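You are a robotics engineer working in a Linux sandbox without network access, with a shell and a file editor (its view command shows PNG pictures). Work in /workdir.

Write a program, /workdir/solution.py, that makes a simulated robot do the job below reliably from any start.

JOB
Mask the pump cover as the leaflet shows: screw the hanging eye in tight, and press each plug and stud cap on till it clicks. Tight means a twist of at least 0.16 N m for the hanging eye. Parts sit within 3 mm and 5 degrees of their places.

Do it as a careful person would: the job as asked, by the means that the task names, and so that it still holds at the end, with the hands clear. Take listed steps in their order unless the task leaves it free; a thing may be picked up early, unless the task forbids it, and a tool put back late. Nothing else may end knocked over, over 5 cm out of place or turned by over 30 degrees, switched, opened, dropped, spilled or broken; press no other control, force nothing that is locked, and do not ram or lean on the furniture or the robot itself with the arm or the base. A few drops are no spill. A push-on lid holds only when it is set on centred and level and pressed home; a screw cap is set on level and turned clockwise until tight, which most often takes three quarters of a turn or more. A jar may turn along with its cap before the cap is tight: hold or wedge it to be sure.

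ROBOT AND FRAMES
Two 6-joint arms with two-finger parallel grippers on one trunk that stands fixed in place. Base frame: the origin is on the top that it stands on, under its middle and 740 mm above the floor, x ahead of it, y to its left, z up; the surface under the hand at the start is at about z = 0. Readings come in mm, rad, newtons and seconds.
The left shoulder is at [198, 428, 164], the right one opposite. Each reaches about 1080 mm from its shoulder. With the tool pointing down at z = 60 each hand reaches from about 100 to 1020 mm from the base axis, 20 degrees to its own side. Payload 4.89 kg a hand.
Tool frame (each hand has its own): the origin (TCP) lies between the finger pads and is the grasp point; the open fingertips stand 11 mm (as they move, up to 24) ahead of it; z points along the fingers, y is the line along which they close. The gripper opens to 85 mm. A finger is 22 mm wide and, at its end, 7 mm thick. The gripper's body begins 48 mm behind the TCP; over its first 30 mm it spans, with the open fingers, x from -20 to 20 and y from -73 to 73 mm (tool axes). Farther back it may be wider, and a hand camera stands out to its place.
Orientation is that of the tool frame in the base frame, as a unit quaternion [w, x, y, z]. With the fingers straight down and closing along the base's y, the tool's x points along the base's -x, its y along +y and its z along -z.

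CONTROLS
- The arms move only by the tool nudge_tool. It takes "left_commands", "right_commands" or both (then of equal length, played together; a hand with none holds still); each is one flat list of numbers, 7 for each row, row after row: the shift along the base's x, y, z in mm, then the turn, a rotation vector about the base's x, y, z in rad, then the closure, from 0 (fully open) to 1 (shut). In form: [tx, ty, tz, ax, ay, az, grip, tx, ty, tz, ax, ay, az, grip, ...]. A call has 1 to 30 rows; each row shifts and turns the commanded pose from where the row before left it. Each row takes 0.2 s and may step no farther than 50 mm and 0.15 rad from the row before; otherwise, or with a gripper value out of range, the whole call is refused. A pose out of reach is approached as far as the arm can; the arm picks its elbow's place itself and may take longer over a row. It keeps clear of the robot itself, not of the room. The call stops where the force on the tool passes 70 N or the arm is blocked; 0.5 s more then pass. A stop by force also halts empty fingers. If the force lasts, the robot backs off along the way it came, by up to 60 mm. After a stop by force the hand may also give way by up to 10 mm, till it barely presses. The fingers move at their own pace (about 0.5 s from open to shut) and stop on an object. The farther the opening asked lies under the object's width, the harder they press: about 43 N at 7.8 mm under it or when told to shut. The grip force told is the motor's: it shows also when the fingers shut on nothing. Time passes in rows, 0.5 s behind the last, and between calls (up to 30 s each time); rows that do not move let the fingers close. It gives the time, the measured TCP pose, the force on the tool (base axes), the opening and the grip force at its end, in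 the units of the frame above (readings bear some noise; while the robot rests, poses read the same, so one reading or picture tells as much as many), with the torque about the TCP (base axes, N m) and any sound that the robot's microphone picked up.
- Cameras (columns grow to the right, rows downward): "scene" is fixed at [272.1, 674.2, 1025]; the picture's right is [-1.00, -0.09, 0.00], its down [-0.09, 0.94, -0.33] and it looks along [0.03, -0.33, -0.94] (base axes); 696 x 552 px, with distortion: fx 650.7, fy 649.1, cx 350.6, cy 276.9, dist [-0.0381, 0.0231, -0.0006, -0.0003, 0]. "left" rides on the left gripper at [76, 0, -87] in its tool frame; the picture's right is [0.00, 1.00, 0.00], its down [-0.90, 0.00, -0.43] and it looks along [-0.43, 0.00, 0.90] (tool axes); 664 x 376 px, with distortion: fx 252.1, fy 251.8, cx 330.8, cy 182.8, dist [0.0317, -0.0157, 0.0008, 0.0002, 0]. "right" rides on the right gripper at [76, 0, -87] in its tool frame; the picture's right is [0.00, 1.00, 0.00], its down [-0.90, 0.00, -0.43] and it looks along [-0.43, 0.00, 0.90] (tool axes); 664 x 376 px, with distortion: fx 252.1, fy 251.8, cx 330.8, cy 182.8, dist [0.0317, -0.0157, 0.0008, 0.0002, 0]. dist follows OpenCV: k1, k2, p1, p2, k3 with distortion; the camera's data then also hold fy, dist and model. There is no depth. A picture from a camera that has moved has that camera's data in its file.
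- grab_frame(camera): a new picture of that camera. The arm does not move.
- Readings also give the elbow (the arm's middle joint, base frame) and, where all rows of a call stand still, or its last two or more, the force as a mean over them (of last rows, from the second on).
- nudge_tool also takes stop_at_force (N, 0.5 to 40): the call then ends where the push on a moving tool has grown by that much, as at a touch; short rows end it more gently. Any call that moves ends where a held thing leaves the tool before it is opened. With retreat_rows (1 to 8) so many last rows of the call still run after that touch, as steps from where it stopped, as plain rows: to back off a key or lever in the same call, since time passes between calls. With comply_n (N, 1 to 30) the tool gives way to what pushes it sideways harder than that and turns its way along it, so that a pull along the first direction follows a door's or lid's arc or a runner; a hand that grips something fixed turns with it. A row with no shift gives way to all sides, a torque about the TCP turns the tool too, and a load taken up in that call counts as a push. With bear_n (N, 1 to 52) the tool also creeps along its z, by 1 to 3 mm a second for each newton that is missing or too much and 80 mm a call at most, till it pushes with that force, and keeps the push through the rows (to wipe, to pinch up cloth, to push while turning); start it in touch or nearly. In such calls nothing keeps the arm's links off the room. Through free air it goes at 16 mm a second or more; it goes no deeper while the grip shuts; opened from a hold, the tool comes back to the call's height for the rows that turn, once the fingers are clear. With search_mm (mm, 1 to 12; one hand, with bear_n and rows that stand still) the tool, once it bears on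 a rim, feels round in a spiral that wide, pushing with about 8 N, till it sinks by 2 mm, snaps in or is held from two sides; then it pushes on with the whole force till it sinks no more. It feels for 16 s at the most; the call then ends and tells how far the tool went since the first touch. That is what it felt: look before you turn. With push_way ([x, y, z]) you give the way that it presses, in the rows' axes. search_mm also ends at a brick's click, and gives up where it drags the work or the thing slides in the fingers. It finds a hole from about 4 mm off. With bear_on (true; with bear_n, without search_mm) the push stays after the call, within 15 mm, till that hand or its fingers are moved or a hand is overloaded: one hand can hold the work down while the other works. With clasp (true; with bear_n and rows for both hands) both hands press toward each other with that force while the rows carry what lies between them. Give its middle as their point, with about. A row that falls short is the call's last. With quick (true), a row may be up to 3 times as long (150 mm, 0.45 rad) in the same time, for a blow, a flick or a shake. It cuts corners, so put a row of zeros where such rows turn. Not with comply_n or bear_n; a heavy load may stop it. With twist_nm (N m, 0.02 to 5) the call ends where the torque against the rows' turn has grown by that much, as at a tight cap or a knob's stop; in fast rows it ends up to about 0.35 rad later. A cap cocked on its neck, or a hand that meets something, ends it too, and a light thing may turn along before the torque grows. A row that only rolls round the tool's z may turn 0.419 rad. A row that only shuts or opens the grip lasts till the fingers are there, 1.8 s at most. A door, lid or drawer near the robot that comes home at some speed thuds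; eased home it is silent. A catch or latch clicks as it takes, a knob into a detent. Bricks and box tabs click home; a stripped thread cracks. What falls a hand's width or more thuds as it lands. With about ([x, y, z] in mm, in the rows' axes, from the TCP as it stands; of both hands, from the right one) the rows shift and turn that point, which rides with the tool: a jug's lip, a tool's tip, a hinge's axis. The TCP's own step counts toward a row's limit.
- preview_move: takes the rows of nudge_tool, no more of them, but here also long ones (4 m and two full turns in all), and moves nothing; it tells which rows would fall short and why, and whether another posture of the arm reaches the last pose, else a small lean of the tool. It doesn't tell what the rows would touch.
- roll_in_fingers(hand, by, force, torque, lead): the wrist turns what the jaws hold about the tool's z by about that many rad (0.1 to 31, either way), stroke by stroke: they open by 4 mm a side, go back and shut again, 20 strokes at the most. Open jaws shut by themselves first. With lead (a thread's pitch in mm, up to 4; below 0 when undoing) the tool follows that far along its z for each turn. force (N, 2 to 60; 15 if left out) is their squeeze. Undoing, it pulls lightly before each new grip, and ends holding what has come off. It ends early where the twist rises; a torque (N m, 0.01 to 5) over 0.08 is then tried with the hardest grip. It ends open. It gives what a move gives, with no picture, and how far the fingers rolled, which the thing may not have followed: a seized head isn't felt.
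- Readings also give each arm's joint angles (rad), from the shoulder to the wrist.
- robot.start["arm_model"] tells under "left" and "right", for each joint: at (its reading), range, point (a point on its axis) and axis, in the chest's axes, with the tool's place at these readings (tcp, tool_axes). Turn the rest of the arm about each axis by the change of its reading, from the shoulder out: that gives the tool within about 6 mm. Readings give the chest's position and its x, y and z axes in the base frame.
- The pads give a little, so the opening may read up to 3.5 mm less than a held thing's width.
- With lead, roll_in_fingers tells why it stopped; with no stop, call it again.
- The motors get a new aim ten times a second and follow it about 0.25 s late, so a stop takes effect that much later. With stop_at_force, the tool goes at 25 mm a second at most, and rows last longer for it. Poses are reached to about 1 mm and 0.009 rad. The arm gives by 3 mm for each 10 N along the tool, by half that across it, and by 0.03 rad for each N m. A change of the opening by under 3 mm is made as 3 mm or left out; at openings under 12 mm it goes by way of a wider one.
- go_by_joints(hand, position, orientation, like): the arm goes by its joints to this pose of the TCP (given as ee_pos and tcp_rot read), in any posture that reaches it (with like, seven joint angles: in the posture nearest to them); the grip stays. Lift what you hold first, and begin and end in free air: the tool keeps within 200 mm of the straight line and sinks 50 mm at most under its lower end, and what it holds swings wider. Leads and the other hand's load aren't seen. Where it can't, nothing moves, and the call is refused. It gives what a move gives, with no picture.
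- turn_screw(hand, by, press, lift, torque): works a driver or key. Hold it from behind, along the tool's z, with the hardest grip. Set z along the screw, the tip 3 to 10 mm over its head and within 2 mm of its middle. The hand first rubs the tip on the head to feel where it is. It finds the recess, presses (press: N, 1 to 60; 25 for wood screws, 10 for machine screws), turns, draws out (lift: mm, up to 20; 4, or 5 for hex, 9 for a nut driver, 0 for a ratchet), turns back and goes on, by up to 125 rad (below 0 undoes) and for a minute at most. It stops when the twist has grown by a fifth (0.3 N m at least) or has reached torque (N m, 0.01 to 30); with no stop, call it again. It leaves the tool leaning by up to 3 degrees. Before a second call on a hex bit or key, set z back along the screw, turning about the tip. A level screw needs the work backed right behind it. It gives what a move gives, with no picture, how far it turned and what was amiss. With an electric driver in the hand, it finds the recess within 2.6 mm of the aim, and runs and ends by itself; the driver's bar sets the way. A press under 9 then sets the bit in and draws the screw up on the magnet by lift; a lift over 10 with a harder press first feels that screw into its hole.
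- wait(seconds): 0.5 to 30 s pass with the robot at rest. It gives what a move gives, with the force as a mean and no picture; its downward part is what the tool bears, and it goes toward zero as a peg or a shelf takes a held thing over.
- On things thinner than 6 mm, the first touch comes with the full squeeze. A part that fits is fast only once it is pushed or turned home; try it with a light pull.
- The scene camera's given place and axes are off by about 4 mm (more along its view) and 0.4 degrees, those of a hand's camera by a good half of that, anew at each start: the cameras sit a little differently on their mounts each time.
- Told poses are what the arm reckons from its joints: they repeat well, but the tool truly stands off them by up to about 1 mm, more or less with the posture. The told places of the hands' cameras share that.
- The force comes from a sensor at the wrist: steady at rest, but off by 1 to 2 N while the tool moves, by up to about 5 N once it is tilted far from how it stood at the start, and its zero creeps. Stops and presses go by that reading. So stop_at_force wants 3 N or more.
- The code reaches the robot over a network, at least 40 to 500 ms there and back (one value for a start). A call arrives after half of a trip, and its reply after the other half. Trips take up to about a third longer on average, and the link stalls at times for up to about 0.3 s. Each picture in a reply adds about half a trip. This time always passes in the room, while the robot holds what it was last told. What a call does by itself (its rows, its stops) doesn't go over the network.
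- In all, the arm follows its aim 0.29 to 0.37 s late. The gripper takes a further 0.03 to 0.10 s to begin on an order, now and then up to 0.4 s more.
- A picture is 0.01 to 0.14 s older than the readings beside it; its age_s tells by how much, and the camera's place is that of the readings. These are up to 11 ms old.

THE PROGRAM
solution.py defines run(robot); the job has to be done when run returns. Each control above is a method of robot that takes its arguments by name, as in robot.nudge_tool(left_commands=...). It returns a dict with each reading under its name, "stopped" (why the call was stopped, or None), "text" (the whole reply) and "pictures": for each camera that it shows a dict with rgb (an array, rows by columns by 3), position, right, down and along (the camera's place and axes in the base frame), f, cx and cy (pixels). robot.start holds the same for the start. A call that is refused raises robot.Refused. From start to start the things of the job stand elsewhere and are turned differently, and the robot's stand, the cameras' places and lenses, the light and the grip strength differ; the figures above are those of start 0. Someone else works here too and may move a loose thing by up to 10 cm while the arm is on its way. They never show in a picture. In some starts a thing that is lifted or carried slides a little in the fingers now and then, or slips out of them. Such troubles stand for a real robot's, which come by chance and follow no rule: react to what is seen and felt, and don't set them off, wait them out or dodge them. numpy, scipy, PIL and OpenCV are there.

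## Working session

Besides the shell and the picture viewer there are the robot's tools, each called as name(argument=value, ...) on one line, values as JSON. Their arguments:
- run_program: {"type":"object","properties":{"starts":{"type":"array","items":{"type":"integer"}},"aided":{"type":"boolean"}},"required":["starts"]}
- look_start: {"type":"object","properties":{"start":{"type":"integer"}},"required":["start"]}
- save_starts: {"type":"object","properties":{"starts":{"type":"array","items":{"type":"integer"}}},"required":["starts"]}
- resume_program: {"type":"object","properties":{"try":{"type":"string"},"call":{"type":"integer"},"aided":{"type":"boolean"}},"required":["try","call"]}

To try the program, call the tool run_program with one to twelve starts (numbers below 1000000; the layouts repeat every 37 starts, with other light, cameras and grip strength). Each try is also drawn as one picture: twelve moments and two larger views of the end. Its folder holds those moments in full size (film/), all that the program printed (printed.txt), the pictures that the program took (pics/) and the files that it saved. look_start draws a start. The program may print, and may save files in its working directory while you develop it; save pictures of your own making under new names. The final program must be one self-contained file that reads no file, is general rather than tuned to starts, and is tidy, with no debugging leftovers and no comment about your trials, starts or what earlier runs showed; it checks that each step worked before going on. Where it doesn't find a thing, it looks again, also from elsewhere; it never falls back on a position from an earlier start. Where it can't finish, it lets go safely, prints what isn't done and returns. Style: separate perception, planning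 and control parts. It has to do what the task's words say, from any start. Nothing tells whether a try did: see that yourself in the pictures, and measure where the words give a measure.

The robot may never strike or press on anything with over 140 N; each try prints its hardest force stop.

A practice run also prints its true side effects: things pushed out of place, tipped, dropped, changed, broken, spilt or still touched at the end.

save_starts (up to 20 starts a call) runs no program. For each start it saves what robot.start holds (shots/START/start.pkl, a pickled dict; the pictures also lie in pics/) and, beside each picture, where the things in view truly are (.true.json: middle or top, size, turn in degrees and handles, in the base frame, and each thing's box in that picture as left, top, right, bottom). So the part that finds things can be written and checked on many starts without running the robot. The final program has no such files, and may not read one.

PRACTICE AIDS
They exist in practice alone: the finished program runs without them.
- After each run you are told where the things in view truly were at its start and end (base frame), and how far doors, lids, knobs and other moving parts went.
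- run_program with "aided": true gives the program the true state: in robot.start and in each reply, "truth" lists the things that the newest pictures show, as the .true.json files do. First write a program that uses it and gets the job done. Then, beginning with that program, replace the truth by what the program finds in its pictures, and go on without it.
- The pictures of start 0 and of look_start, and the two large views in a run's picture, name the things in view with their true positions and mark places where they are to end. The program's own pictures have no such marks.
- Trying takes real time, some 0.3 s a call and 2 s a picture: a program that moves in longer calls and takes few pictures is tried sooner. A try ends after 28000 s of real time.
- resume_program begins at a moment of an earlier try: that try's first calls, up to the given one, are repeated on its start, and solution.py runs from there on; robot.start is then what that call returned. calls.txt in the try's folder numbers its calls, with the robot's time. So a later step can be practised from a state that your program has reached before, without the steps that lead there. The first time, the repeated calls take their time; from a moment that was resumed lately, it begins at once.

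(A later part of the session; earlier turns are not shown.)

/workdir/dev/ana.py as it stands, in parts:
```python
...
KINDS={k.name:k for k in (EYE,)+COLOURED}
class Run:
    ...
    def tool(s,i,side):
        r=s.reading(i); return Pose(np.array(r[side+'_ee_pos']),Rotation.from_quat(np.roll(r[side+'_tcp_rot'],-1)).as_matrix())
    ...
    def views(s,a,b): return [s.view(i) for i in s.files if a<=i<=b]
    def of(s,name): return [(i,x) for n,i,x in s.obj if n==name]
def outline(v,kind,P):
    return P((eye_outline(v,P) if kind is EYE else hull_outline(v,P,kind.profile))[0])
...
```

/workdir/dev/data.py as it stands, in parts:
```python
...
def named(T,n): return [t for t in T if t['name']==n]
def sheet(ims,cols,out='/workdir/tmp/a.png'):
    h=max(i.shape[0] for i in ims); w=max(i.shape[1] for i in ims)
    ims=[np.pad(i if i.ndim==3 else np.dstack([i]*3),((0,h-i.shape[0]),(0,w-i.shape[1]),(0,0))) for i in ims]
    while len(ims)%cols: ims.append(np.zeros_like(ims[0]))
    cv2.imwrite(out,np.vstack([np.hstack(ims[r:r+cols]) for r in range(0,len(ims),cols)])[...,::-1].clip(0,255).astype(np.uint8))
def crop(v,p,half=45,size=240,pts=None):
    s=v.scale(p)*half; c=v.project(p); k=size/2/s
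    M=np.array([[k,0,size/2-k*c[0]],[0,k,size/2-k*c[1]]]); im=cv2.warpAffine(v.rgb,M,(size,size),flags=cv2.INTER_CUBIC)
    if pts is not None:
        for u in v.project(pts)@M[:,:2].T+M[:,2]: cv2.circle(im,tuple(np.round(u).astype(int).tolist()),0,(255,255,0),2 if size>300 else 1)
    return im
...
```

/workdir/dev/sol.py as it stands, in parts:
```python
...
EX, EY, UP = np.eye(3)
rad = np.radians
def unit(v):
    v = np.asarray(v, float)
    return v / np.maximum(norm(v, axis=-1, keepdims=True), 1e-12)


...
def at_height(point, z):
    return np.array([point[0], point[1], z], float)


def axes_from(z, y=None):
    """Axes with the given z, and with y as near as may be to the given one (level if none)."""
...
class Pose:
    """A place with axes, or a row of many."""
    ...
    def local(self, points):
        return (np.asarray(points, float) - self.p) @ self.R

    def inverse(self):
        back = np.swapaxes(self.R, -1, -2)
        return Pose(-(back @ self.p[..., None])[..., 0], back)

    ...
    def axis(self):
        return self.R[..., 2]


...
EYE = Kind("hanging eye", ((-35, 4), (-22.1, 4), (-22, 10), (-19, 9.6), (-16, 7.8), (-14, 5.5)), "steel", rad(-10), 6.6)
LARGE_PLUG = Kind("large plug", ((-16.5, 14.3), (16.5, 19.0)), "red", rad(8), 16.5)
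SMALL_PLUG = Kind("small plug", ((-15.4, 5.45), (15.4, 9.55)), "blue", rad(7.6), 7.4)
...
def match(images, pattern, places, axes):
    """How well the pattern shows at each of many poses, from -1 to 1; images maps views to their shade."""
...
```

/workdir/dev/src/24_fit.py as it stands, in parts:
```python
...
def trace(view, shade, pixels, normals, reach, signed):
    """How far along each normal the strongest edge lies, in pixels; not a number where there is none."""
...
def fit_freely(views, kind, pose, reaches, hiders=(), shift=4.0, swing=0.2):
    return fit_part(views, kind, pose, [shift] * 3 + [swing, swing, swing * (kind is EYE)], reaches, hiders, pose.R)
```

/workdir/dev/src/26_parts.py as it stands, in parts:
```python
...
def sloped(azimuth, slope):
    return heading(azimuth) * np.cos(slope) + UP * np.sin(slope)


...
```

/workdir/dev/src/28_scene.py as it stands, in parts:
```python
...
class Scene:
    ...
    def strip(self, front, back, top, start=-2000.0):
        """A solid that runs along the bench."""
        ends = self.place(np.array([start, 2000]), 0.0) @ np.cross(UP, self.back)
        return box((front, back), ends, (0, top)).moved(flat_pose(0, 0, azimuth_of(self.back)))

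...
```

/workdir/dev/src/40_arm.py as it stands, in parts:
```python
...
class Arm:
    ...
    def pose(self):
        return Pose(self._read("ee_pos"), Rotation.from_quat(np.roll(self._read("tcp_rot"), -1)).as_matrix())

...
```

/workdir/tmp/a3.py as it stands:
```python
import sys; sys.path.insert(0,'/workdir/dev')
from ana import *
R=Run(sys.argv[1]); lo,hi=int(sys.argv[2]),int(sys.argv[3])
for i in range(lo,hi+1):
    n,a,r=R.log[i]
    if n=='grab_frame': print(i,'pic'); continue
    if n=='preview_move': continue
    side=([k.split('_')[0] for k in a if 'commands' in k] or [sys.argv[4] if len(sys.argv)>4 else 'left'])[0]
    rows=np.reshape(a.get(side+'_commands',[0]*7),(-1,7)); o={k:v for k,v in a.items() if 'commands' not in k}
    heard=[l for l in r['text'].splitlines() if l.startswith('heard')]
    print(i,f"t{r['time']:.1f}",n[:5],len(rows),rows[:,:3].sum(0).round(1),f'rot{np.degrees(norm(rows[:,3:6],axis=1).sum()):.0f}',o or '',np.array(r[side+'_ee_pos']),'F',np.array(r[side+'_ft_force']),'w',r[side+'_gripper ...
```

```bash
cd /workdir && export OMP_NUM_THREADS=1; cat > tmp/a8.py <<'E'
import sys; sys.path.insert(0,'/workdir/dev')
from ana import *
np.set_printoptions(precision=1,suppress=True,linewidth=200,sign=' ')
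want=sys.argv[2] if len(sys.argv)>2 else ''
for d in sorted(glob.glob(f'/workdir/runs/{sys.argv[1]}_start*')):
    s=d.split('start')[1]; R=Run(sys.argv[1]+'_'+s)
    for i,(goal,ok) in R.of('lead_in'):
        j,(k,pp,tl)=[x for x in R.of('pick') if x[0]<i][-1]
        if want not in k: continue
        side=[a for a in R.log[i][1] if 'commands' in a][0].split('_')[0]; goal=Pose(*goal); kind=KINDS[k]
        pecks=[m for m in range(j,i+1) if R.log[m][1].get('stop_at_force')==4]
        held=Pose(*tl).inverse()@Pose(*pp); ac=unit(at_height(goal.R[:,1],0)); F=np.array([np.cross(ac,UP),ac,UP])
        def err(m):
            T=R.tool(m,side); P=T@held; c=P.p-(8*P.axis if kind is EYE else 0); ts=named(R.log[m][2].get('truth',[]),k)
            if not ts: return np.full(4,np.nan)
            t=min(ts,key=lambda t:norm(c-t['centre'])); return np.r_[F@(t['centre']-c),t['tilt']]
        E=np.array([err(m) for m in range(pecks[0]-1,i+1) if R.log[m][0]=='nudge_tool'])
        print(s,i,k[:5],'OK ' if ok else 'BAD',len(pecks),f'lean{np.degrees(np.arccos(-goal.axis[2]))*np.sign(goal.R[2,0]):.0f}','inhand',E[0],E[-1] if len(pecks)>2 else '','z',np.array([R.tool(m,side).p[2]-goal.p[2] for m in pecks[:7]]))
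E
python3 tmp/a8.py 023 cap
```

```text
0 439 stud  OK  5 lean58 inhand [ 0.5 -0.2 -0.3  0. ] [ 0.1 -0.   0.2  0. ] z [ 6.7  7.   7.2  8.   0.1]
0 500 stud  BAD 13 lean45 inhand [-1.8  0.3 -1.  20. ] [-1.3 -0.3 -1.  19. ] z [ 12.1  11.9  11.9  11.8  11.9  12.3  12. ]
0 543 stud  OK  1 lean-58 inhand [ 0.4  0.1  0.3  0. ]  z [-0.4]
0 610 stud  OK  5 lean45 inhand [ 0.4  0.  -0.3  1. ] [ 0.   0.1 -0.7  0. ] z [ 9.3  7.9  9.1  9.6  0.7]
0 692 stud  BAD 13 lean-45 inhand [-0.9  0.2 -0.4  0. ] [-0.8  0.1  0.   0. ] z [  8.6   8.7   9.8   9.1   9.3   9.   10.1]
0 744 stud  BAD 13 lean-45 inhand [ 0.8 -0.5  0.6  0. ] [ 0.9  0.1  0.3  1. ] z [ 7.4  7.3  8.   8.5  8.5  7.7  8.9]
0 774 stud  OK  2 lean-45 inhand [-0.3 -0.3  0.4  0. ]  z [ 8.   0.2]
1 284 stud  OK  4 lean51 inhand [-0.   0.7 -0.3  1. ] [-0.3  0.4  0.3  0. ] z [ 8.2  7.8  8.2  0.8]
1 361 stud  OK  1 lean66 inhand [-0.3 -0.   0.2  1. ]  z [-0.6]
1 424 stud  BAD 13 lean58 inhand [ 0.3 -0.   0.7  0. ] [ 0.8  0.   0.6  0. ] z [ 8.   8.2  8.8  8.9  8.   8.4  8.5]
1 476 stud  BAD 13 lean-45 inhand [-1.4  0.3  1.1  4. ] [-1.8 -0.5  0.9  4. ] z [ 6.5  6.9  7.   6.8  6.8  7.   8.2]
1 506 stud  OK  2 lean-45 inhand [-1.1 -0.3  0.4  1. ]  z [ 7.6 -0.5]
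1 585 stud  OK  3 lean45 inhand [-0.1 -0.5 -1.   1. ] [-0.  -0.1 -0.7  0. ] z [ 8.3  8.8  0.4]
17 548 stud  BAD 13 lean51 inhand [-1.3 -0.8 -1.3  1. ] [-1.7 -0.1 -1.1  1. ] z [  8.6   9.1   9.9  10.3   9.1   9.   10. ]
17 665 stud  BAD 13 lean66 inhand [-1.   0.1  0.7  0. ] [-1.  -0.2  1.5  1. ] z [ 7.5  7.4  7.   7.3  7.5  8.8  8.4]
17 694 stud  OK  1 lean-45 inhand [-0.   0.7  0.5  0. ]  z [-0.8]
17 753 stud  OK  1 lean45 inhand [-1.3 -0.8 -0.2  1. ]  z [-0.7]
17 842 stud  OK  2 lean-45 inhand [ 0.6 -0.9  0.   0. ]  z [ 8.  -0.6]
17 900 stud  OK  2 lean-45 inhand [ 0.2 -1.3 -0.4  1. ]  z [ 7.  -0.3]
2 299 stud  BAD 13 lean45 inhand [-0.5 -0.3  0.2  0. ] [-0.9 -0.3  0.5  0. ] z [ 7.3  7.9  7.2  7.4  7.2  8.8  7.1]
2 327 stud  OK  1 lean45 inhand [ 0.3  0.5 -0.1  0. ]  z [-0.7]
2 388 stud  BAD 13 lean45 inhand [-0.8 -0.  -0.3  1. ] [-0.  -0.4  0.5  1. ] z [ 7.6  7.2  7.7  8.9  7.1  8.2  8.5]
2 424 stud  OK  5 lean45 inhand [ 0.6  0.3 -0.7  0. ] [ 0.5  0.6 -0.4  0. ] z [ 7.5  7.5  7.7  8.1 -0.2]
2 482 stud  OK  1 lean45 inhand [-0.3 -0.1 -0.2  0. ]  z [-0.7]
2 545 stud  OK  3 lean-45 inhand [ 0.1 -0.6  0.2  1. ] [ 0.6 -0.4  0.2  1. ] z [ 7.9  7.5  0.5]
22 298 stud  BAD 13 lean-45 inhand [ 0.   0.3 -0.5  0. ] [-0.5  0.   0.3  1. ] z [ 7.3  7.3  8.1  9.   7.9  7.9  9. ]
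22 328 stud  OK  2 lean-45 inhand [-0.6  0.1 -0.3  1. ]  z [ 7.7  0.2]
22 374 stud  OK  5 lean-45 inhand [-0.7  0.2 -0.4  0. ] [-0.5  0.3 -0.5  1. ] z [ 9.1  9.6  8.2  8.8  0.1]
22 415 stud  OK  3 lean45 inhand [-0.2 -0.3  0.1  0. ] [ 0.1 -0.4 -0.1  1. ] z [ 7.7  8.6 -0.2]
22 476 stud  OK  1 lean-45 inhand [-0.3  0.3 -0.2  0. ]  z [-0.4]
25 322 stud  OK  2 lean45 inhand [-0.2 -0.2  0.1  0. ]  z [ 8.  -0.3]
25 368 stud  OK  5 lean51 inhand [ 0.2 -0.   1.   3. ] [ 0.7 -0.6  1.5  3. ] z [ 5.9  7.2  6.9  6.  -0.3]
25 414 stud  OK  5 lean-58 inhand [-0.  -0.   0.2  0. ] [ 0.3 -0.1  0.3  1. ] z [ 7.7  8.1  7.5  7.5 -0.8]
25 492 stud  OK  10 lean-40 inhand [-0.3 -0.5  1.   4. ] [-0.1 -0.5  1.4  4. ] z [ 7.   8.2  6.4  6.9  8.2  8.5  6.1]
36 267 stud  OK  1 lean51 inhand [ 0.2  0.4  1.5  0. ]  z [-0.3]
36 350 stud  BAD 13 lean45 inhand [ 0.3  0.2 -0.5  0. ] [ 0.7  0.2 -0.   1. ] z [ 8.   8.8  8.   8.3  7.5  9.3  8.6]
36 384 stud  OK  4 lean45 inhand [ 0.  -0.4 -0.1  0. ] [-0.4 -0.1 -0.3  0. ] z [ 8.1  8.5  7.7 -0.2]
36 448 stud  OK  3 lean45 inhand [-0.1  0.2 -0.6  0. ] [ 0.6  0.6 -0.2  1. ] z [ 7.7  7.9 -0.5]
36 507 stud  OK  1 lean-45 inhand [ 0.1 -0.  -0.3  0. ]  z [-0.7]
4 283 stud  BAD 13 lean45 inhand [ 0.4  0.3  0.6  0. ] [ 0.2  0.4  0.7  0. ] z [ 8.   8.5  7.9  8.3  6.9  8.3  7.7]
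4 319 stud  OK  5 lean45 inhand [ 0.3  0.8 -0.1  0. ] [ 0.   0.7 -0.5  0. ] z [ 8.4  8.2  7.9  8.  -0.7]
4 360 stud  OK  3 lean-45 inhand [-0.3 -0.6 -0.6  1. ] [-0.2 -1.1 -0.7  1. ] z [ 8.2  9.3  4.5]
4 424 stud  OK  4 lean45 inhand [ 0.   1.  -0.1  1. ] [ 0.   0.4 -0.5  1. ] z [ 8.3  8.3  9.3 -0.9]
4 461 stud  OK  1 lean58 inhand [ 0.2  1.3  0.5  0. ]  z [-0.4]
5 430 stud  OK  3 lean-48 inhand [-0.2  0.1 -0.7  1. ] [ 0.2  0.6 -0.5  1. ] z [ 7.2  7.7 -0.3]
5 475 stud  OK  5 lean51 inhand [ 0.1  0.1  0.7  0. ] [ 0.  -0.9  0.9  0. ] z [ 8.3  9.   7.3  8.3  0.5]
5 536 stud  BAD 13 lean45 inhand [-0.  -0.5  0.   1. ] [-0.4  0.2  0.3  0. ] z [ 8.1  8.7  9.5  9.   8.2  8.8  9.5]
5 572 stud  OK  5 lean45 inhand [-0.4 -0.6  0.6  0. ] [ 0.4 -0.3 -0.1  0. ] z [ 8.7  9.3  8.4  8.5 -0.3]
5 631 stud  OK  1 lean-45 inhand [-0.1  0.3 -0.4  1. ]  z [ 5.4]
```

```bash
cd /workdir && export OMP_NUM_THREADS=1; python3 tmp/a3.py 023_2 272 290 | cut -c1-125 | grep -v "nudge 3 "; cat > tmp/x1.py <<'E'
import numpy as np
np.set_printoptions(precision=1,suppress=True,sign=' ')
def run(robot):
    S={'r':robot.start}; side='left' if S['r']['left_gripper_width']<30 else 'right'
    P=lambda:np.array(S['r'][side+'_ee_pos']); F=lambda:np.array(S['r'][side+'_ft_force'])
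    def go(rows,**o):
        S['r']=robot.nudge_tool(**{side+'_commands':[float(x) for r in rows for x in (*r,0,0,0,1)]},**o); return S['r']['stopped']
    def cov(): return [t['centre'][:2] for t in S['r'].get('truth',[]) if t['name']=='pump cover']
    z0=P()[2]; print('start',P(),F(),cov())
    def search(mm=3,n=5):
        t=S['r']['time']; go([(0,0,0)],bear_n=n,search_mm=mm,push_way=[0,0,-1]); return S['r']['time']-t
    t=search(); print('search',f'{t:.1f}s',P()-[0,0,z0],F(),cov(),S['r']['text'][-330:].replace('\n','|'))
    if P()[2]>z0-3: return
    c=P()+0.17*F()*[1,1,0]
    def start(off):
        go([(0,0,(z0+4-P()[2])/4)]*4); go([(*(c[:2]+off-P()[:2]),0)])
        return go([(0,0,-.8)]*12,stop_at_force=4)
    for name in ('push','comply','search','spiral'):
        out=[]
        for off in ((1.1,0),(0,-1.4),(-1.5,1.5),(-2.8,-1.5)):
            start(np.array(off)); p=P(); t=S['r']['time']
            if p[2]<z0-3: out.append('in'); continue
            if name=='push': go([(0,0,-.6)]*6)
            if name=='comply': go([(0,0,-.4)]*9,comply_n=1)
            if name=='search': search(4)
            if name=='spiral':
                a=np.linspace(0,5*np.pi,31); xy=np.c_[np.cos(a),np.sin(a)]*a[:,None]*0.7/(2*np.pi); go([(*d,-.5 if k<3 else 0) for k,d in enumerate(np.diff(xy,axis=0))])
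            out.append(f"\n   {(p-c)[:2]} z{p[2]-z0:.1f} -> {(P()-c)[:2]} z{P()[2]-z0:.1f} F{F()} {S['r']['time']-t:.0f}s w{S['r'][side+'_gripper_width']} {cov()}")
            if name=='search' and P()[2]<z0-3: c=P()+0.17*F()*[1,1,0]
        print(name,*out)
E
cp tmp/x1.py solution.py; python3 tmp/a3.py 023_4 258 262 right | cut -c1-125
```

```text
272 t522.8 nudge 18 [168.1  21.   18.2] rot129  [263.2  77.2 101.2] F [-0.5 -1.3 -1. ] w 11.7 
273 pic
274 t525.7 nudge 8 [  0.1   0.3 -30.9] rot0 {'stop_at_force': 6} [263.6  78.4  69.8] F [-1.3 -1.  -0.1] w 11.7 
275 t528.8 nudge 18 [  0.   -0.  -13.8] rot0 {'stop_at_force': 4} [263.4  78.4  63.9] F [-0.4 -2.  -0.1] w 13.7 stopped in ro
277 t532.8 nudge 16 [ -0.1  -0.1 -12.1] rot0 {'stop_at_force': 4} [263.4  77.1  64.5] F [-1.1 -0.6 -0.3] w 14.0 stopped in ro
279 t537.0 nudge 15 [ -0.2   0.  -11.9] rot0 {'stop_at_force': 4} [264.1  79.2  63.8] F [-1.1 -2.   0. ] w 14.0 stopped in ro
281 t541.1 nudge 15 [  0.    0.  -11.9] rot0 {'stop_at_force': 4} [264.5  78.1  64. ] F [-1.4 -1.3 -0.5] w 14.0 stopped in ro
283 t545.2 nudge 16 [ -0.1  -0.1 -12. ] rot0 {'stop_at_force': 4} [262.8  78.3  63.8] F [ 0.1 -1.7  0.1] w 14.0 stopped in ro
285 t548.8 nudge 15 [ -0.   -0.2 -12. ] rot0 {'stop_at_force': 4} [264.1  76.8  65.4] F [-0.4 -1.4 -0.5] w 14.0 stopped in ro
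287 t553.0 nudge 15 [ -0.    0.3 -11.9] rot0 {'stop_at_force': 4} [263.5  79.4  63.7] F [-0.7 -1.9 -0.2] w 14.0 stopped in ro
289 t557.0 nudge 16 [  0.1  -0.2 -12. ] rot0 {'stop_at_force': 4} [264.5  77.7  64.1] F [-0.5 -1.4 -0.4] w 14.0 stopped in ro
258 t551.9 nudge 8 [ -0.1  -0.  -31. ] rot0 {'stop_at_force': 6} [ 374.8 -313.1   66.8] F [-0.6 -0.1 -1.6] w 10.8 
259 t554.8 nudge 18 [ -0.1   0.  -14. ] rot0 {'stop_at_force': 4} [ 374.  -312.8   60.6] F [-0.8 -0.3 -1.4] w 10.8 stopped in
260 t556.5 nudge 3 [ 0.6 -1.3  4. ] rot0  [ 375.1 -313.5   64.7] F [-0.5 -0.1 -1.8] w 10.8 
261 t559.1 nudge 16 [ -0.1  -0.2 -12. ] rot0 {'stop_at_force': 4} [ 375.5 -314.    61.1] F [-0.3 -0.6 -1.2] w 10.8 stopped in
262 t560.8 nudge 3 [-1.6  2.2  3.5] rot0  [ 373.6 -311.7   64.2] F [-0.7 -0.3 -2. ] w 10.8 
```

resume_program(try="023_start2", call=275, aided=true)

```text
start 2: the program ran to its end; ended at 698 s after 64 calls; force stops 0; side effects: mask cap3 is still touched; picture: runs/024_start2/film.png
truly, at the start (base frame, mm): pump cover middle [286.0, 193.0, 25.0], turned -135.0 degrees; large plug middle [215.0, 309.0, 17.0], turned 153.0 degrees; small plug middle [455.0, 557.0, 7.0], turned 43.0 degrees; small plug middle [529.0, 415.0, 7.0], turned -16.0 degrees; stud cap middle [146.0, 169.0, 7.0], turned -118.0 degrees; stud cap middle [410.0, 169.0, 7.0], turned 37.0 degrees; stud cap middle [108.0, -30.0, 7.0], turned -119.0 degrees; hanging eye middle [312.0, 381.0, 8.0], turned 57.0 degrees; leaflet middle [521.0, 37.0, 133.0], turned -127.0 degrees; plug block middle [363.0, 448.0, 11.0], turned -124.0 degrees; peg board middle [63.0, 117.0, 11.0], turned -134.0 degrees
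truly, at the end (base frame, mm): pump cover middle [287.0, 196.0, 25.0], turned -134.0 degrees; large plug middle [278.0, 204.0, 53.0], turned 122.0 degrees; small plug middle [239.0, 147.0, 42.0], turned -52.0 degrees; small plug middle [334.0, 245.0, 42.0], turned 53.0 degrees; stud cap middle [146.0, 169.0, 7.0], turned -118.0 degrees; stud cap middle [410.0, 169.0, 7.0], turned 37.0 degrees; stud cap middle [108.0, -30.0, 7.0], turned -119.0 degrees; hanging eye middle [324.0, 159.0, 45.0], turned -162.0 degrees; peg board middle [63.0, 117.0, 11.0], turned -134.0 degrees; leaflet middle [521.0, 37.0, 133.0], turned -127.0 degrees; plug block middle [363.0, 448.0, 11.0], turned -124.0 degrees
start [ 263.5   78.4   63.7] [-0.4 -2.  -0.1] [[287.0, 196.0]]
search 13.3s [264.6  78.7 -17.7] [-1.5 -1.9  0.8] [[287.0, 196.0]] w a turn about the tool's z of: [2.618, -3.491]|the left tool went since the first touch: [1.2, 0.2, -0.4]|chest position: [0.0, -0.3, 164.1]|chest axes: [[1.0, 0.0, 0.0], [0.0, 1.0, 0.0], [0.0, 0.0, 1.0]]|stopped in row 1 (left hand): it sank and bears again, or is held from two sides; the commanded pose is now the measured one
push 
   [ 1.  -0.1] z-0.3 -> [ 0.8 -0.3] z-0.8 F[-2.1  0.   9.1] 2s w14.0 [[287.0, 196.0]] 
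   [ 0.3 -1.3] z0.2 -> [ 0.3 -1.2] z-0.3 F[-1.5  0.2  8.7] 2s w14.0 [[287.0, 196.0]] 
   [-1.2  0.9] z0.8 -> [-0.8  0.4] z0.0 F[ 0.8 -4.   7.4] 2s w14.0 [[287.0, 196.0]] 
   [-2.1 -1. ] z1.1 -> [-2.  -1.5] z0.9 F[-0.8 -0.9  9.5] 2s w14.0 [[287.0, 196.0]]
comply in 
   [ 0.3 -1. ] z-0.4 -> [ 0.4 -0.9] z-0.7 F[-0.8 -0.8  2.8] 3s w14.0 [[287.0, 196.0]] 
   [-1.7  1.4] z1.3 -> [-2.9  1.6] z0.9 F[ 0.  -2.   0.1] 3s w14.0 [[287.0, 196.0]] 
   [-2.6 -1.6] z1.0 -> [-2.6 -1.8] z0.9 F[-1.  -1.1  2.7] 3s w14.0 [[287.0, 196.0]]
search 
   [ 1.  -0.6] z-0.7 -> [ 0.5 -0.4] z-17.8 F[-1.4 -1.2  0.6] 6s w14.0 [[287.0, 196.0]] 
   [-0.3 -0.9] z-0.5 -> [-0.3 -0.1] z-18.1 F[ 0.  -1.   1.9] 6s w14.0 [[287.0, 196.0]] 
   [-1.9  1.6] z0.8 -> [-0.5 -0.1] z-18.6 F[-0.2 -1.3  1.3] 8s w14.0 [[287.0, 196.0]] 
   [-2.7 -1.4] z0.0 -> [-0.5  0.3] z-19.0 F[-0.1 -1.9  1.6] 8s w14.0 [[287.0, 196.0]]
spiral 
   [ 0.9  0.1] z-1.4 -> [-0.1  0. ] z-3.0 F[-0.3 -1.5 -0.3] 7s w14.0 [[287.0, 196.0]] 
   [-0.6 -1.3] z-0.8 -> [-0.7 -0.8] z-2.6 F[ 3.5 -0.3 -0.5] 7s w14.0 [[287.0, 196.0]] 
   [-1.2  1.3] z0.1 -> [-1.3  0.6] z-0.9 F[ 3.  -4.4  2.8] 7s w14.0 [[287.0, 196.0]] 
   [-2.7 -1.2] z-0.4 -> [-3.5 -1.6] z-0.4 F[ 1.8 -2.   2.9] 7s w14.0 [[287.0, 196.0]]
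```

resume_program(try="023_start4", call=259, aided=true)

```text
start 4: the program ran to its end; ended at 728 s after 65 calls; force stops 0; side effects: mask cap2 is still touched; picture: runs/025_start4/film.png
truly, at the start (base frame, mm): pump cover middle [272.0, -270.0, 25.0], turned -45.0 degrees; large plug middle [-37.0, -155.0, 17.0], turned -119.0 degrees; small plug middle [313.0, -138.0, 7.0], turned 59.0 degrees; small plug middle [184.0, 14.0, 7.0], turned -177.0 degrees; stud cap middle [552.0, -460.0, 7.0], turned 162.0 degrees; stud cap middle [242.0, -434.0, 7.0], turned 169.0 degrees; stud cap middle [114.0, -278.0, 7.0], turned 132.0 degrees; stud cap middle [204.0, -360.0, 7.0], turned -17.0 degrees; hanging eye middle [97.0, -124.0, 25.0], turned 104.0 degrees; leaflet middle [576.0, -147.0, 133.0], turned -32.0 degrees; peg board middle [428.0, -442.0, 11.0], turned -45.0 degrees
truly, at the end (base frame, mm): pump cover middle [271.0, -270.0, 25.0], turned -44.0 degrees; large plug middle [263.0, -279.0, 53.0], turned 91.0 degrees; small plug middle [223.0, -222.0, 42.0], turned 52.0 degrees; small plug middle [320.0, -318.0, 42.0], turned -95.0 degrees; stud cap middle [552.0, -460.0, 7.0], turned 162.0 degrees; stud cap middle [366.0, -295.0, 50.0], turned -76.0 degrees; stud cap middle [204.0, -360.0, 7.0], turned -17.0 degrees; hanging eye middle [308.0, -233.0, 45.0], turned -107.0 degrees; peg board middle [428.0, -442.0, 11.0], turned -45.0 degrees; leaflet middle [576.0, -147.0, 133.0], turned -32.0 degrees; plug block middle [128.0, -128.0, 11.0], turned -45.0 degrees
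start [ 373.9 -312.8   60.7] [-0.8 -0.3 -1.4] [[271.0, -270.0]]
search 6.5s [ 373.6 -312.4  -18.6] [-0.8 -0.2 -0.9] [[271.0, -270.0]] 443, -3.491]|the right tool went since the first touch: [-0.4, 0.4, -18.5]|chest position: [0.1, -0.0, 163.9]|chest axes: [[1.0, 0.0, 0.0], [0.0, 1.0, 0.0], [0.0, 0.0, 1.0]]|head pan, tilt: [-0.372, 1.15]|stopped in row 1 (right hand): it sank and bears again, or is held from two sides; the commanded pose is now the measured one
push 
   [ 1.1 -0.3] z-0.8 -> [ 0.5 -0.2] z-1.6 F[-3.   1.   9.2] 2s w14.0 [[271.0, -270.0]] 
   [ 0.  -0.7] z-1.3 -> [-0.3 -0.5] z-4.6 F[ 0.2  3.1  0.5] 2s w14.0 [[271.0, -270.0]] 
   [-1.1  0.9] z-0.9 -> [-0.5  0.3] z-1.7 F[-0.7 -3.4  8. ] 2s w14.0 [[271.0, -270.0]] 
   [-2.2 -1.4] z0.1 -> [-2.2 -1.7] z-0.1 F[-0.5  0.1  9.7] 2s w14.0 [[271.0, -270.0]]
comply 
   [ 1.2  0.4] z-0.9 -> [ 1.   0.3] z-1.2 F[-0.8 -0.5 -1.5] 3s w14.0 [[271.0, -270.0]] 
   [ 0.4 -1.3] z-0.8 -> [ 0.2 -1.4] z-1.0 F[-0.5  0.6 -1.6] 3s w14.0 [[271.0, -270.0]] 
   [-0.7  1. ] z-1.1 -> [-0.5  1. ] z-1.2 F[ 0.1 -0.4 -1.3] 3s w14.0 [[271.0, -270.0]] 
   [-2.7 -1.5] z-0.1 -> [-3.8 -1. ] z0.0 F[-0.1 -0.3 -1. ] 3s w14.0 [[271.0, -270.0]]
search 
   [ 1.2 -0.6] z-1.1 -> [ 0.3 -0.3] z-18.7 F[-0.7  0.3 -0.3] 6s w14.0 [[271.0, -270.0]] 
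   [ 0.3 -1. ] z-1.9 -> [ 0.1 -0.2] z-19.1 F[-0.6  0.2 -0.2] 6s w14.0 [[271.0, -270.0]] 
   [-1.2  1.7] z-0.3 -> [-0.1 -0. ] z-19.2 F[-0.7  0.4 -0.4] 7s w14.0 [[271.0, -270.0]] 
   [-2.2 -1.6] z-0.6 -> [ 0.3 -0.1] z-19.3 F[-0.8  0.2  0.2] 8s w14.0 [[271.0, -270.0]]
spiral 
   [ 0.8 -0.6] z-2.3 -> [ 0. -0.] z-4.0 F[ 0.1 -1.  -1.7] 7s w14.0 [[271.0, -270.0]] 
   [ 0.2 -1.1] z-2.7 -> [-0.4 -0.8] z-4.7 F[ 2.7  1.8 -2.1] 7s w14.0 [[271.0, -270.0]] 
   [-1.2  1.3] z-0.6 -> [-1.5  0.5] z-1.2 F[ 4.7 -0.6  1.5] 7s w14.0 [[271.0, -270.0]] 
   [-2.5 -1.6] z-0.7 -> [-2.5 -1.3] z-0.8 F[ 5.3  1.8  1.1] 7s w14.0 [[271.0, -270.0]]
```

```bash
cd /workdir
export OMP_NUM_THREADS=1; python3 tmp/a8.py 023 eye | cut -c1-150; python3 tmp/a8.py 023 plug | awk '$4!="OK" || $5>1' | cut -c1-150; python3 tmp/a8.py 023 plug | wc -l
```

```text
0 56 hangi OK  1 lean-61 inhand [ 0.2  0.1  0.9  3. ]  z [-0.5]
1 56 hangi OK  1 lean-57 inhand [ 0.1  0.  -0.2  1. ]  z [-0.5]
11 60 hangi OK  3 lean-55 inhand [-0.5 -0.   0.8  1. ] [-0.5 -0.2  0.3  2. ] z [ 5.1  5.2 -0.6]
14 64 hangi OK  5 lean61 inhand [-0.7 -0.4 -0.   2. ] [-0.3 -0.4 -1.   0. ] z [ 6.7  6.6  6.6  6.5  0.6]
17 88 hangi OK  6 lean-55 inhand [ 0.6  0.4 -0.4  1. ] [ 0.7  0.2 -0.9  0. ] z [ 5.5  5.5  5.5  5.4  5.6  1. ]
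2 77 hangi OK  1 lean-55 inhand [ 0.4  0.3  0.9  1. ]  z [-0.6]
22 56 hangi OK  1 lean-45 inhand [-0.4  0.7 -0.5  2. ]  z [-1.4]
25 64 hangi OK  5 lean-55 inhand [ 0.   0.7 -0.2  1. ] [-0.1  0.8  0.3  2. ] z [ 4.8  5.9  5.9  6.1  0.4]
36 62 hangi OK  4 lean-55 inhand [ 0.9  0.1  0.4  1. ] [ 0.3 -0.1 -0.4  0. ] z [ 5.4  6.2  6.2 -0.4]
4 56 hangi OK  1 lean57 inhand [-1.7  1.   0.1  1. ]  z [-0.9]
5 101 hangi BAD 13 lean-50 inhand [ 1.   0.6 -0.1  1. ] [-0.2  0.7  0.3  2. ] z [ 4.7  5.5  5.4  5.5  4.6  5.6  5.4]
5 143 hangi OK  2 lean-50 inhand [-0.6  0.3  0.9  2. ]  z [ 4.3 -1. ]
9 80 hangi BAD 13 lean68 inhand [-0.7  0.3  0.6  0. ] [-0.8 -0.3  0.4  0. ] z [ 4.9  5.8  4.9  5.7  5.8  6.   5.6]
9 116 hangi OK  5 lean55 inhand [-0.3 -0.1 -0.6  0. ] [-0.3 -0.4 -0.5  0. ] z [ 4.8  5.4  5.9  5.9 -0.9]
14 264 large OK  5 lean-12 inhand [-1.3  1.1  1.6  4. ] [-1.3  1.   0.8  3. ] z [ 6.3  5.5  7.5  7.   0.4]
9 230 large BAD 13 lean50 inhand [ 0.1 -0.1 -0.5 82. ] [-0.6 -0.5 -0.5 82. ] z [ 9.4  9.2  9.5  9.3  9.2  9.2  8.8]
33/workdir/tmp/a8.py:18: RuntimeWarning: invalid value encountered in arccos
  print(s,i,k[:5],'OK ' if ok else 'BAD',len(pecks),f'lean{np.degrees(np.arccos(-goal.axis[2]))*np.sign(goal.R[2,0]):.0f}','inhand',E[0],E[-1] if len(pecks)>2 else '','z',np.array([R.tool(m,side).p[2]-goal.p[2] for m in pecks[:7]]))
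/workdir/tmp/a8.py:18: RuntimeWarning: invalid value encountered in arccos
  print(s,i,k[:5],'OK ' if ok else 'BAD',len(pecks),f'lean{np.degrees(np.arccos(-goal.axis[2]))*np.sign(goal.R[2,0]):.0f}','inhand',E[0],E[-1] if len(pecks)>2 else '','z',np.array([R.tool(m,side).p[2]-goal.p[2] for m in pecks[:7]]))
```

```bash
cd /workdir && export OMP_NUM_THREADS=1; cat > tmp/a9.py <<'E'
import sys; sys.path.insert(0,'/workdir/dev')
from ana import *
import re
# every inspect result against the truth
for d in sorted(glob.glob(f'/workdir/runs/{sys.argv[1]}_start*')):
    s=d.split('start')[1]; R=Run(sys.argv[1]+'_'+s); errs=[]
    for l in open(d+'/trace.txt'):
        m=re.match(r'\[(\d+)\] inspect <(\w+) \[(.*?)\] az(\S+) el(\S+) s(\S+) l(\S+)>',l)
        if not m: continue
        i=int(m[1]); kind=[k for k in KINDS.values() if k.colour==m[2]][0]; p=np.array(m[3].split(),float); ax=sloped(rad(float(m[4])),rad(float(m[5]))); c=p-(8*ax if kind is EYE else 0)
        ts=[t for j in range(i-7,i+1) for t in named(R.log[j][2].get('truth',[]),kind.name)]
        if not ts: continue
        t=min(ts,key=lambda t:norm(c-t['centre'])); e=c-t['centre']; dt=(90-float(m[5]))-t['tilt']
        if norm(e)>1.6 or abs(dt)>4 or float(m[6])<(0.33 if kind is EYE else 0.6): print(s,l.strip()[:90],'err',e.round(1),'tilt',t['tilt'])
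E
python3 tmp/a9.py 023
```

```text
0 [135] inspect <red [370.2 534.2  20.4] az0 el90 s0.85 l0.56> err [ 0.2  0.2 -1.6] tilt 0
11 [45] inspect <steel [512.7 344.3   6.6] az19 el-10 s0.51 l0.58> err [-1.7  0.7 -0. ] tilt 100
11 [224] inspect <blue [243.3 199.7   7.4] az-80 el8 s0.78 l0.64> err [-0.7  1.7  0.4] tilt 82
11 [261] inspect <blue [428.6 205.7   7.4] az-7 el8 s0.88 l0.64> err [-1.4  0.7  0.4] tilt 82
11 [282] inspect <blue [459.6 282.9   7.4] az32 el8 s0.81 l0.63> err [-1.4  0.9  0.4] tilt 82
17 [45] inspect <steel [ 136.1 -136.4    6.6] az-124 el-10 s0.54 l0.58> err [ 1.5  1.1 -0. ] tilt 100
17 [167] inspect <red [165.6 136.7  16.1] az0 el90 s0.83 l0.56> err [ 1.6 -0.3 -0.9] tilt 0
2 [152] inspect <red [215.5 309.5  15.5] az0 el90 s0.76 l0.55> err [ 0.5  0.5 -1.5] tilt 0
25 [141] inspect <red [241.1 452.7  14.9] az0 el90 s0.72 l0.55> err [-0.9  0.7 -2.1] tilt 0
4 [133] inspect <red [ -36.8 -154.8   15.1] az0 el90 s0.86 l0.55> err [ 0.2  0.2 -1.9] tilt 0
4 [171] inspect <blue [185.3  12.4   7.4] az74 el8 s0.73 l0.63> err [ 1.3 -1.6  0.4] tilt 82
4 [450] inspect <green [ 553.2 -461.2    7. ] az163 el0 s0.86 l0.63> err [ 1.2 -1.2  0. ] tilt 90
5 [224] inspect <red [487.3 264.3  23. ] az-57 el-72 s0.43 l0.54> err [-0.7  2.3  6. ] tilt 0
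9 [195] inspect <red [482.5 554.8  16.5] az-119 el8 s0.35 l0.54> err [-0.5 -0.2 -0.5] tilt 0
```

```bash
cd /workdir && export OMP_NUM_THREADS=1; cat > tmp/a10.py <<'E'
import sys; sys.path.insert(0,'/workdir/dev')
from ana import *
ims=[]
for run,i,z in (('023_9',195,17),('023_25',141,17),('023_14',294,54)):
    R=Run(run)
    for v in R.views(i-7,i):
        t=named(v.truth,'large plug')
        if not t: continue
        P=Pose(np.array(t[0]['centre'],float)); ims.append(crop(v,P.p,32,330,outline(v,LARGE_PLUG,P)[::3]))
print(t)
sheet(ims[:8],4)
E
python3 tmp/a10.py
```

```text
[{'name': 'large plug', 'centre': [231.0, -309.0, 54.0], 'size': [38.0, 38.0, 33.0], 'yaw': 11.0, 'tilt': 0, 'foot_top_z': [37.0, 70.0]}]
```

View /workdir/tmp/a.png

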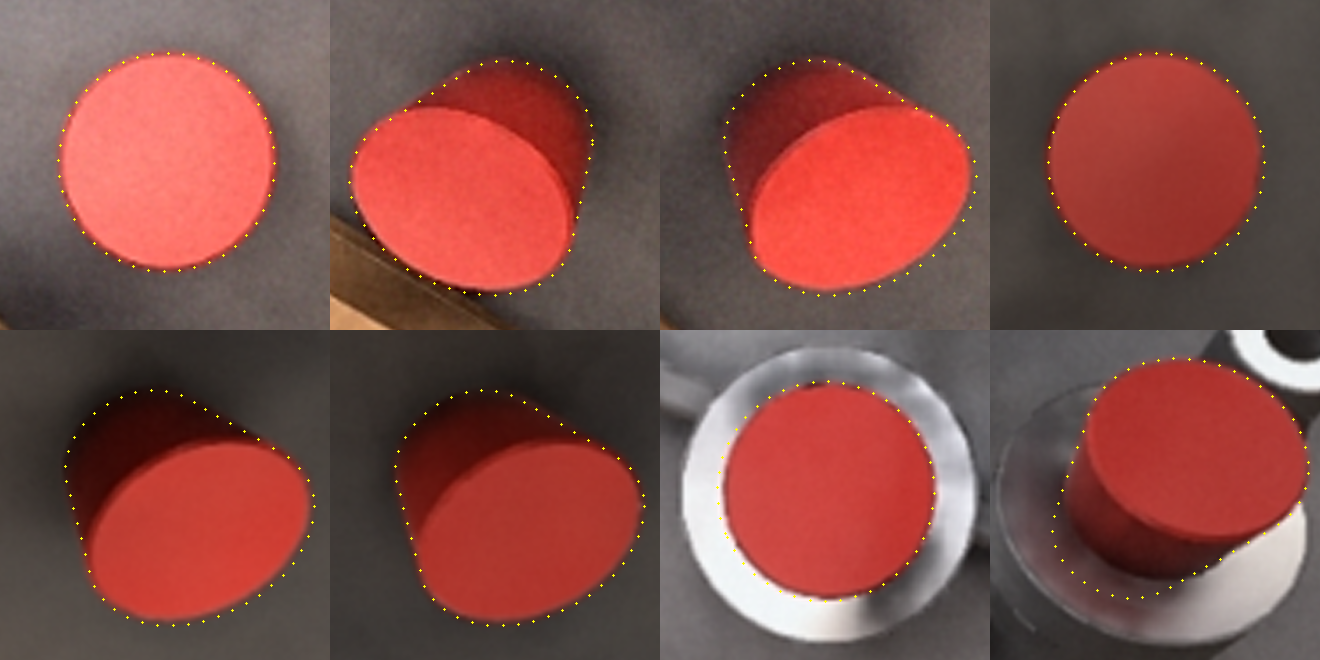

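```bash
cd /workdir && export OMP_NUM_THREADS=1; cat > tmp/a11.py <<'E'
import sys,re; sys.path.insert(0,'/workdir/dev')
from ana import *
D={'red':[],'blue':[]}; SE={'red':[],'blue':[]}
for d in sorted(glob.glob(f'/workdir/runs/023_start*')):
    R=Run('023_'+d.split('start')[1])
    for l in open(d+'/trace.txt'):
        m=re.match(r'\[(\d+)\] inspect <(red|blue) \[(.*?)\] az(\S+) el(\S+) s(\S+) l(\S+)>',l)
        if m and float(m[6])>.6 and (m[2]=='blue' or m[5]=='90') and len(D[m[2]])<10:
            p=np.array(m[3].split(),float)
            if p[2]<18: D[m[2]].append((R.views(int(m[1])-7,int(m[1])),Pose(p,axes_from(sloped(rad(float(m[4])),rad(float(m[5])))))))
def test(kind,prof):
    k=replace(kind,profile=prof); F=[fit_freely(V,k,P,(2,1.5,1)) for V,P in D[kind.colour]]
    print(prof,'z %.2f+-%.2f s %.3f el %.1f'%(np.mean([f.pose.p[2] for f in F]),np.std([f.pose.p[2] for f in F]),np.mean([f.support for f in F]),np.mean([np.degrees(np.arcsin(f.pose.axis[2])) for f in F])))
test(LARGE_PLUG,LARGE_PLUG.profile)
for lo in (14.3,14.0):
  for r in (19,18.8):
    for c in (1,1.8): test(LARGE_PLUG,((-16.5,lo),(16.5-c,r),(16.5,r-c*.8)))
test(SMALL_PLUG,SMALL_PLUG.profile)
for r in (9.55,9.35):
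    for c in (.7,1.3): test(SMALL_PLUG,((-15.4,5.45),(15.4-c,r),(15.4,r-c*.8)))
E
python3 tmp/a11.py
```

```text
((-16.5, 14.3), (16.5, 19.0)) z 15.73+-0.30 s 0.829 el 88.7
((-16.5, 14.3), (15.5, 19), (16.5, 18.2)) z 16.67+-0.28 s 0.860 el 89.1
((-16.5, 14.3), (14.7, 19), (16.5, 17.56)) z 17.42+-0.27 s 0.868 el 89.1
((-16.5, 14.3), (15.5, 18.8), (16.5, 18.0)) z 17.00+-0.28 s 0.832 el 89.2
((-16.5, 14.3), (14.7, 18.8), (16.5, 17.36)) z 17.74+-0.27 s 0.826 el 89.0
((-16.5, 14.0), (15.5, 19), (16.5, 18.2)) z 16.69+-0.28 s 0.850 el 89.1
((-16.5, 14.0), (14.7, 19), (16.5, 17.56)) z 17.45+-0.28 s 0.844 el 88.8
((-16.5, 14.0), (15.5, 18.8), (16.5, 18.0)) z 17.03+-0.28 s 0.815 el 89.0
((-16.5, 14.0), (14.7, 18.8), (16.5, 17.36)) z 17.78+-0.28 s 0.800 el 88.5
((-15.4, 5.45), (15.4, 9.55)) z 7.48+-0.44 s 0.813 el 8.2
((-15.4, 5.45), (14.700000000000001, 9.55), (15.4, 8.99)) z 7.55+-0.40 s 0.841 el 7.8
((-15.4, 5.45), (14.1, 9.55), (15.4, 8.510000000000002)) z 7.64+-0.40 s 0.851 el 7.4
((-15.4, 5.45), (14.700000000000001, 9.35), (15.4, 8.79)) z 7.66+-0.40 s 0.824 el 7.9
((-15.4, 5.45), (14.1, 9.35), (15.4, 8.309999999999999)) z 7.76+-0.41 s 0.832 el 7.7
```

```bash
cd /workdir && export OMP_NUM_THREADS=1; cat > tmp/a2.py <<'E'
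import sys; sys.path.insert(0,'/workdir/dev')
from ana import *
np.set_printoptions(precision=1,suppress=True,linewidth=200)
tot=0
for d in sorted(glob.glob(f'/workdir/runs/{sys.argv[1]}_start*')):
  s=d.split('start')[1]; R=Run(sys.argv[1]+'_'+s)
  for i,(k,pp,tl) in R.of('pick'):
    kind=KINDS[k]; part=Pose(*pp); tool=Pose(*tl); c=part.p-(8*part.axis if kind is EYE else 0); plan=tool.local(c); side=[a for a in R.log[i][1] if 'commands' in a][0].split('_')[0]
    out=[]; j=i-1; last=np.zeros(4); t0=R.log[j][2]['time']; tot+=1
    while j<len(R.log):
        n,a,r=R.log[j]
        if n=='nudge_tool' and a[side+'_commands'][-1]<.999: break
        if side+'_ee_pos' in r:
            T=R.tool(j,side); ts=named(r.get('truth',[]),k); left=r['stopped'] and 'left the tool' in r['stopped']
            if left: out.append(f"[{j} t{r['time']-t0:.0f} LEFT {T.p}]"); break
            if ts:
                t=min(ts,key=lambda t:norm(T.local(t['centre'])-plan)); ax=T.R@tool.R.T@part.axis
                e=np.r_[T.local(t['centre'])-plan,t['tilt']-np.degrees(np.arccos(ax[2].clip(-1,1)))]
                if norm((e-last)*[1,1,1,.5])>2.2 and norm(e[:3])<25: out.append(f"[{j} t{r['time']-t0:.0f}] {e}"); last=e
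        j+=1
    if out: print(s,i,k[:5],'grip',tool.local(part.p),' '.join(out))
print(tot,'picks')
E
python3 tmp/a2.py 023
```

```text
0 51 hangi grip [-6.7 -0.  19.4] [56 t15] [-1.3  0.1 -0.8  3.8]
0 324 small grip [-1.8 -0.  28.2] [326 t4 LEFT [440.2 270.  105.6]]
0 471 stud  grip [ 4.8 -0.  22.3] [473 t9] [ 0.2 -0.6  1.7 19.7] [502 t63 LEFT [308.1 377.7  97.2]]
1 177 small grip [ 4.5  0.  26.5] [179 t6] [-0.9 -1.5  0.3  3.8]
1 318 stud  grip [-0.3 -0.  24.2] [320 t4 LEFT [297.9 339.7 100. ]]
1 447 stud  grip [-4.8 -0.  22.3] [451 t9] [ 0.2  0.3 -1.8  3.8] [480 t71] [ 0.2  0.  -1.  -4.3]
1 538 stud  grip [ 6.6 -0.  18.6] [540 t7 LEFT [225.1  55.9  77.7]]
14 251 large grip [ 5.5  0.  26.4] [253 t6] [ 1.   1.3 -1.4  2.8]
17 211 small grip [ 8.  -0.  21.8] [213 t5] [-0.9  0.4 -0.6 -4.4]
17 519 stud  grip [ 1.4  0.  24.6] [521 t6] [ 0.6 -0.5  2.   0.9]
17 598 stud  grip [-4.8 -0.  22.3] [600 t6 LEFT [270.9 -95.9  98. ]]
17 806 stud  grip [-2.3 -0.  24.8] [808 t4 LEFT [ 435.5 -178.1   92.2]]
25 221 small grip [ 4.5  0.  26.5] [223 t6] [ 0.6 -0.1 -1.4  3.9]
25 279 small grip [ 1.8  0.  28.2] [283 t9] [ 0.2  0.4 -1.   4.7]
25 355 stud  grip [ 4.1  0.  22.4] [363 t18] [ 0.5 -0.1 -1.7  2.9]
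25 469 stud  grip [-3.   0.  24.8] [473 t9] [-0.4 -0.5 -1.   3.9]
5 230 large grip [-6.1 -0.   4.3] [229 t0] [   3.7    0.3    6.1 -161.6] [232 t6] [ 3.5 -0.3  6.9 -1.8]
5 287 small grip [-15.3  -0.   16.9] [289 t3 LEFT [362.  381.3  84.9]]
9 201 large grip [-9.2  0.  22.4] [200 t0] [ -0.1  -0.    0.3 -81.9] [203 t7] [-0.3  0.1  0.4 81.8]
128 picks
```

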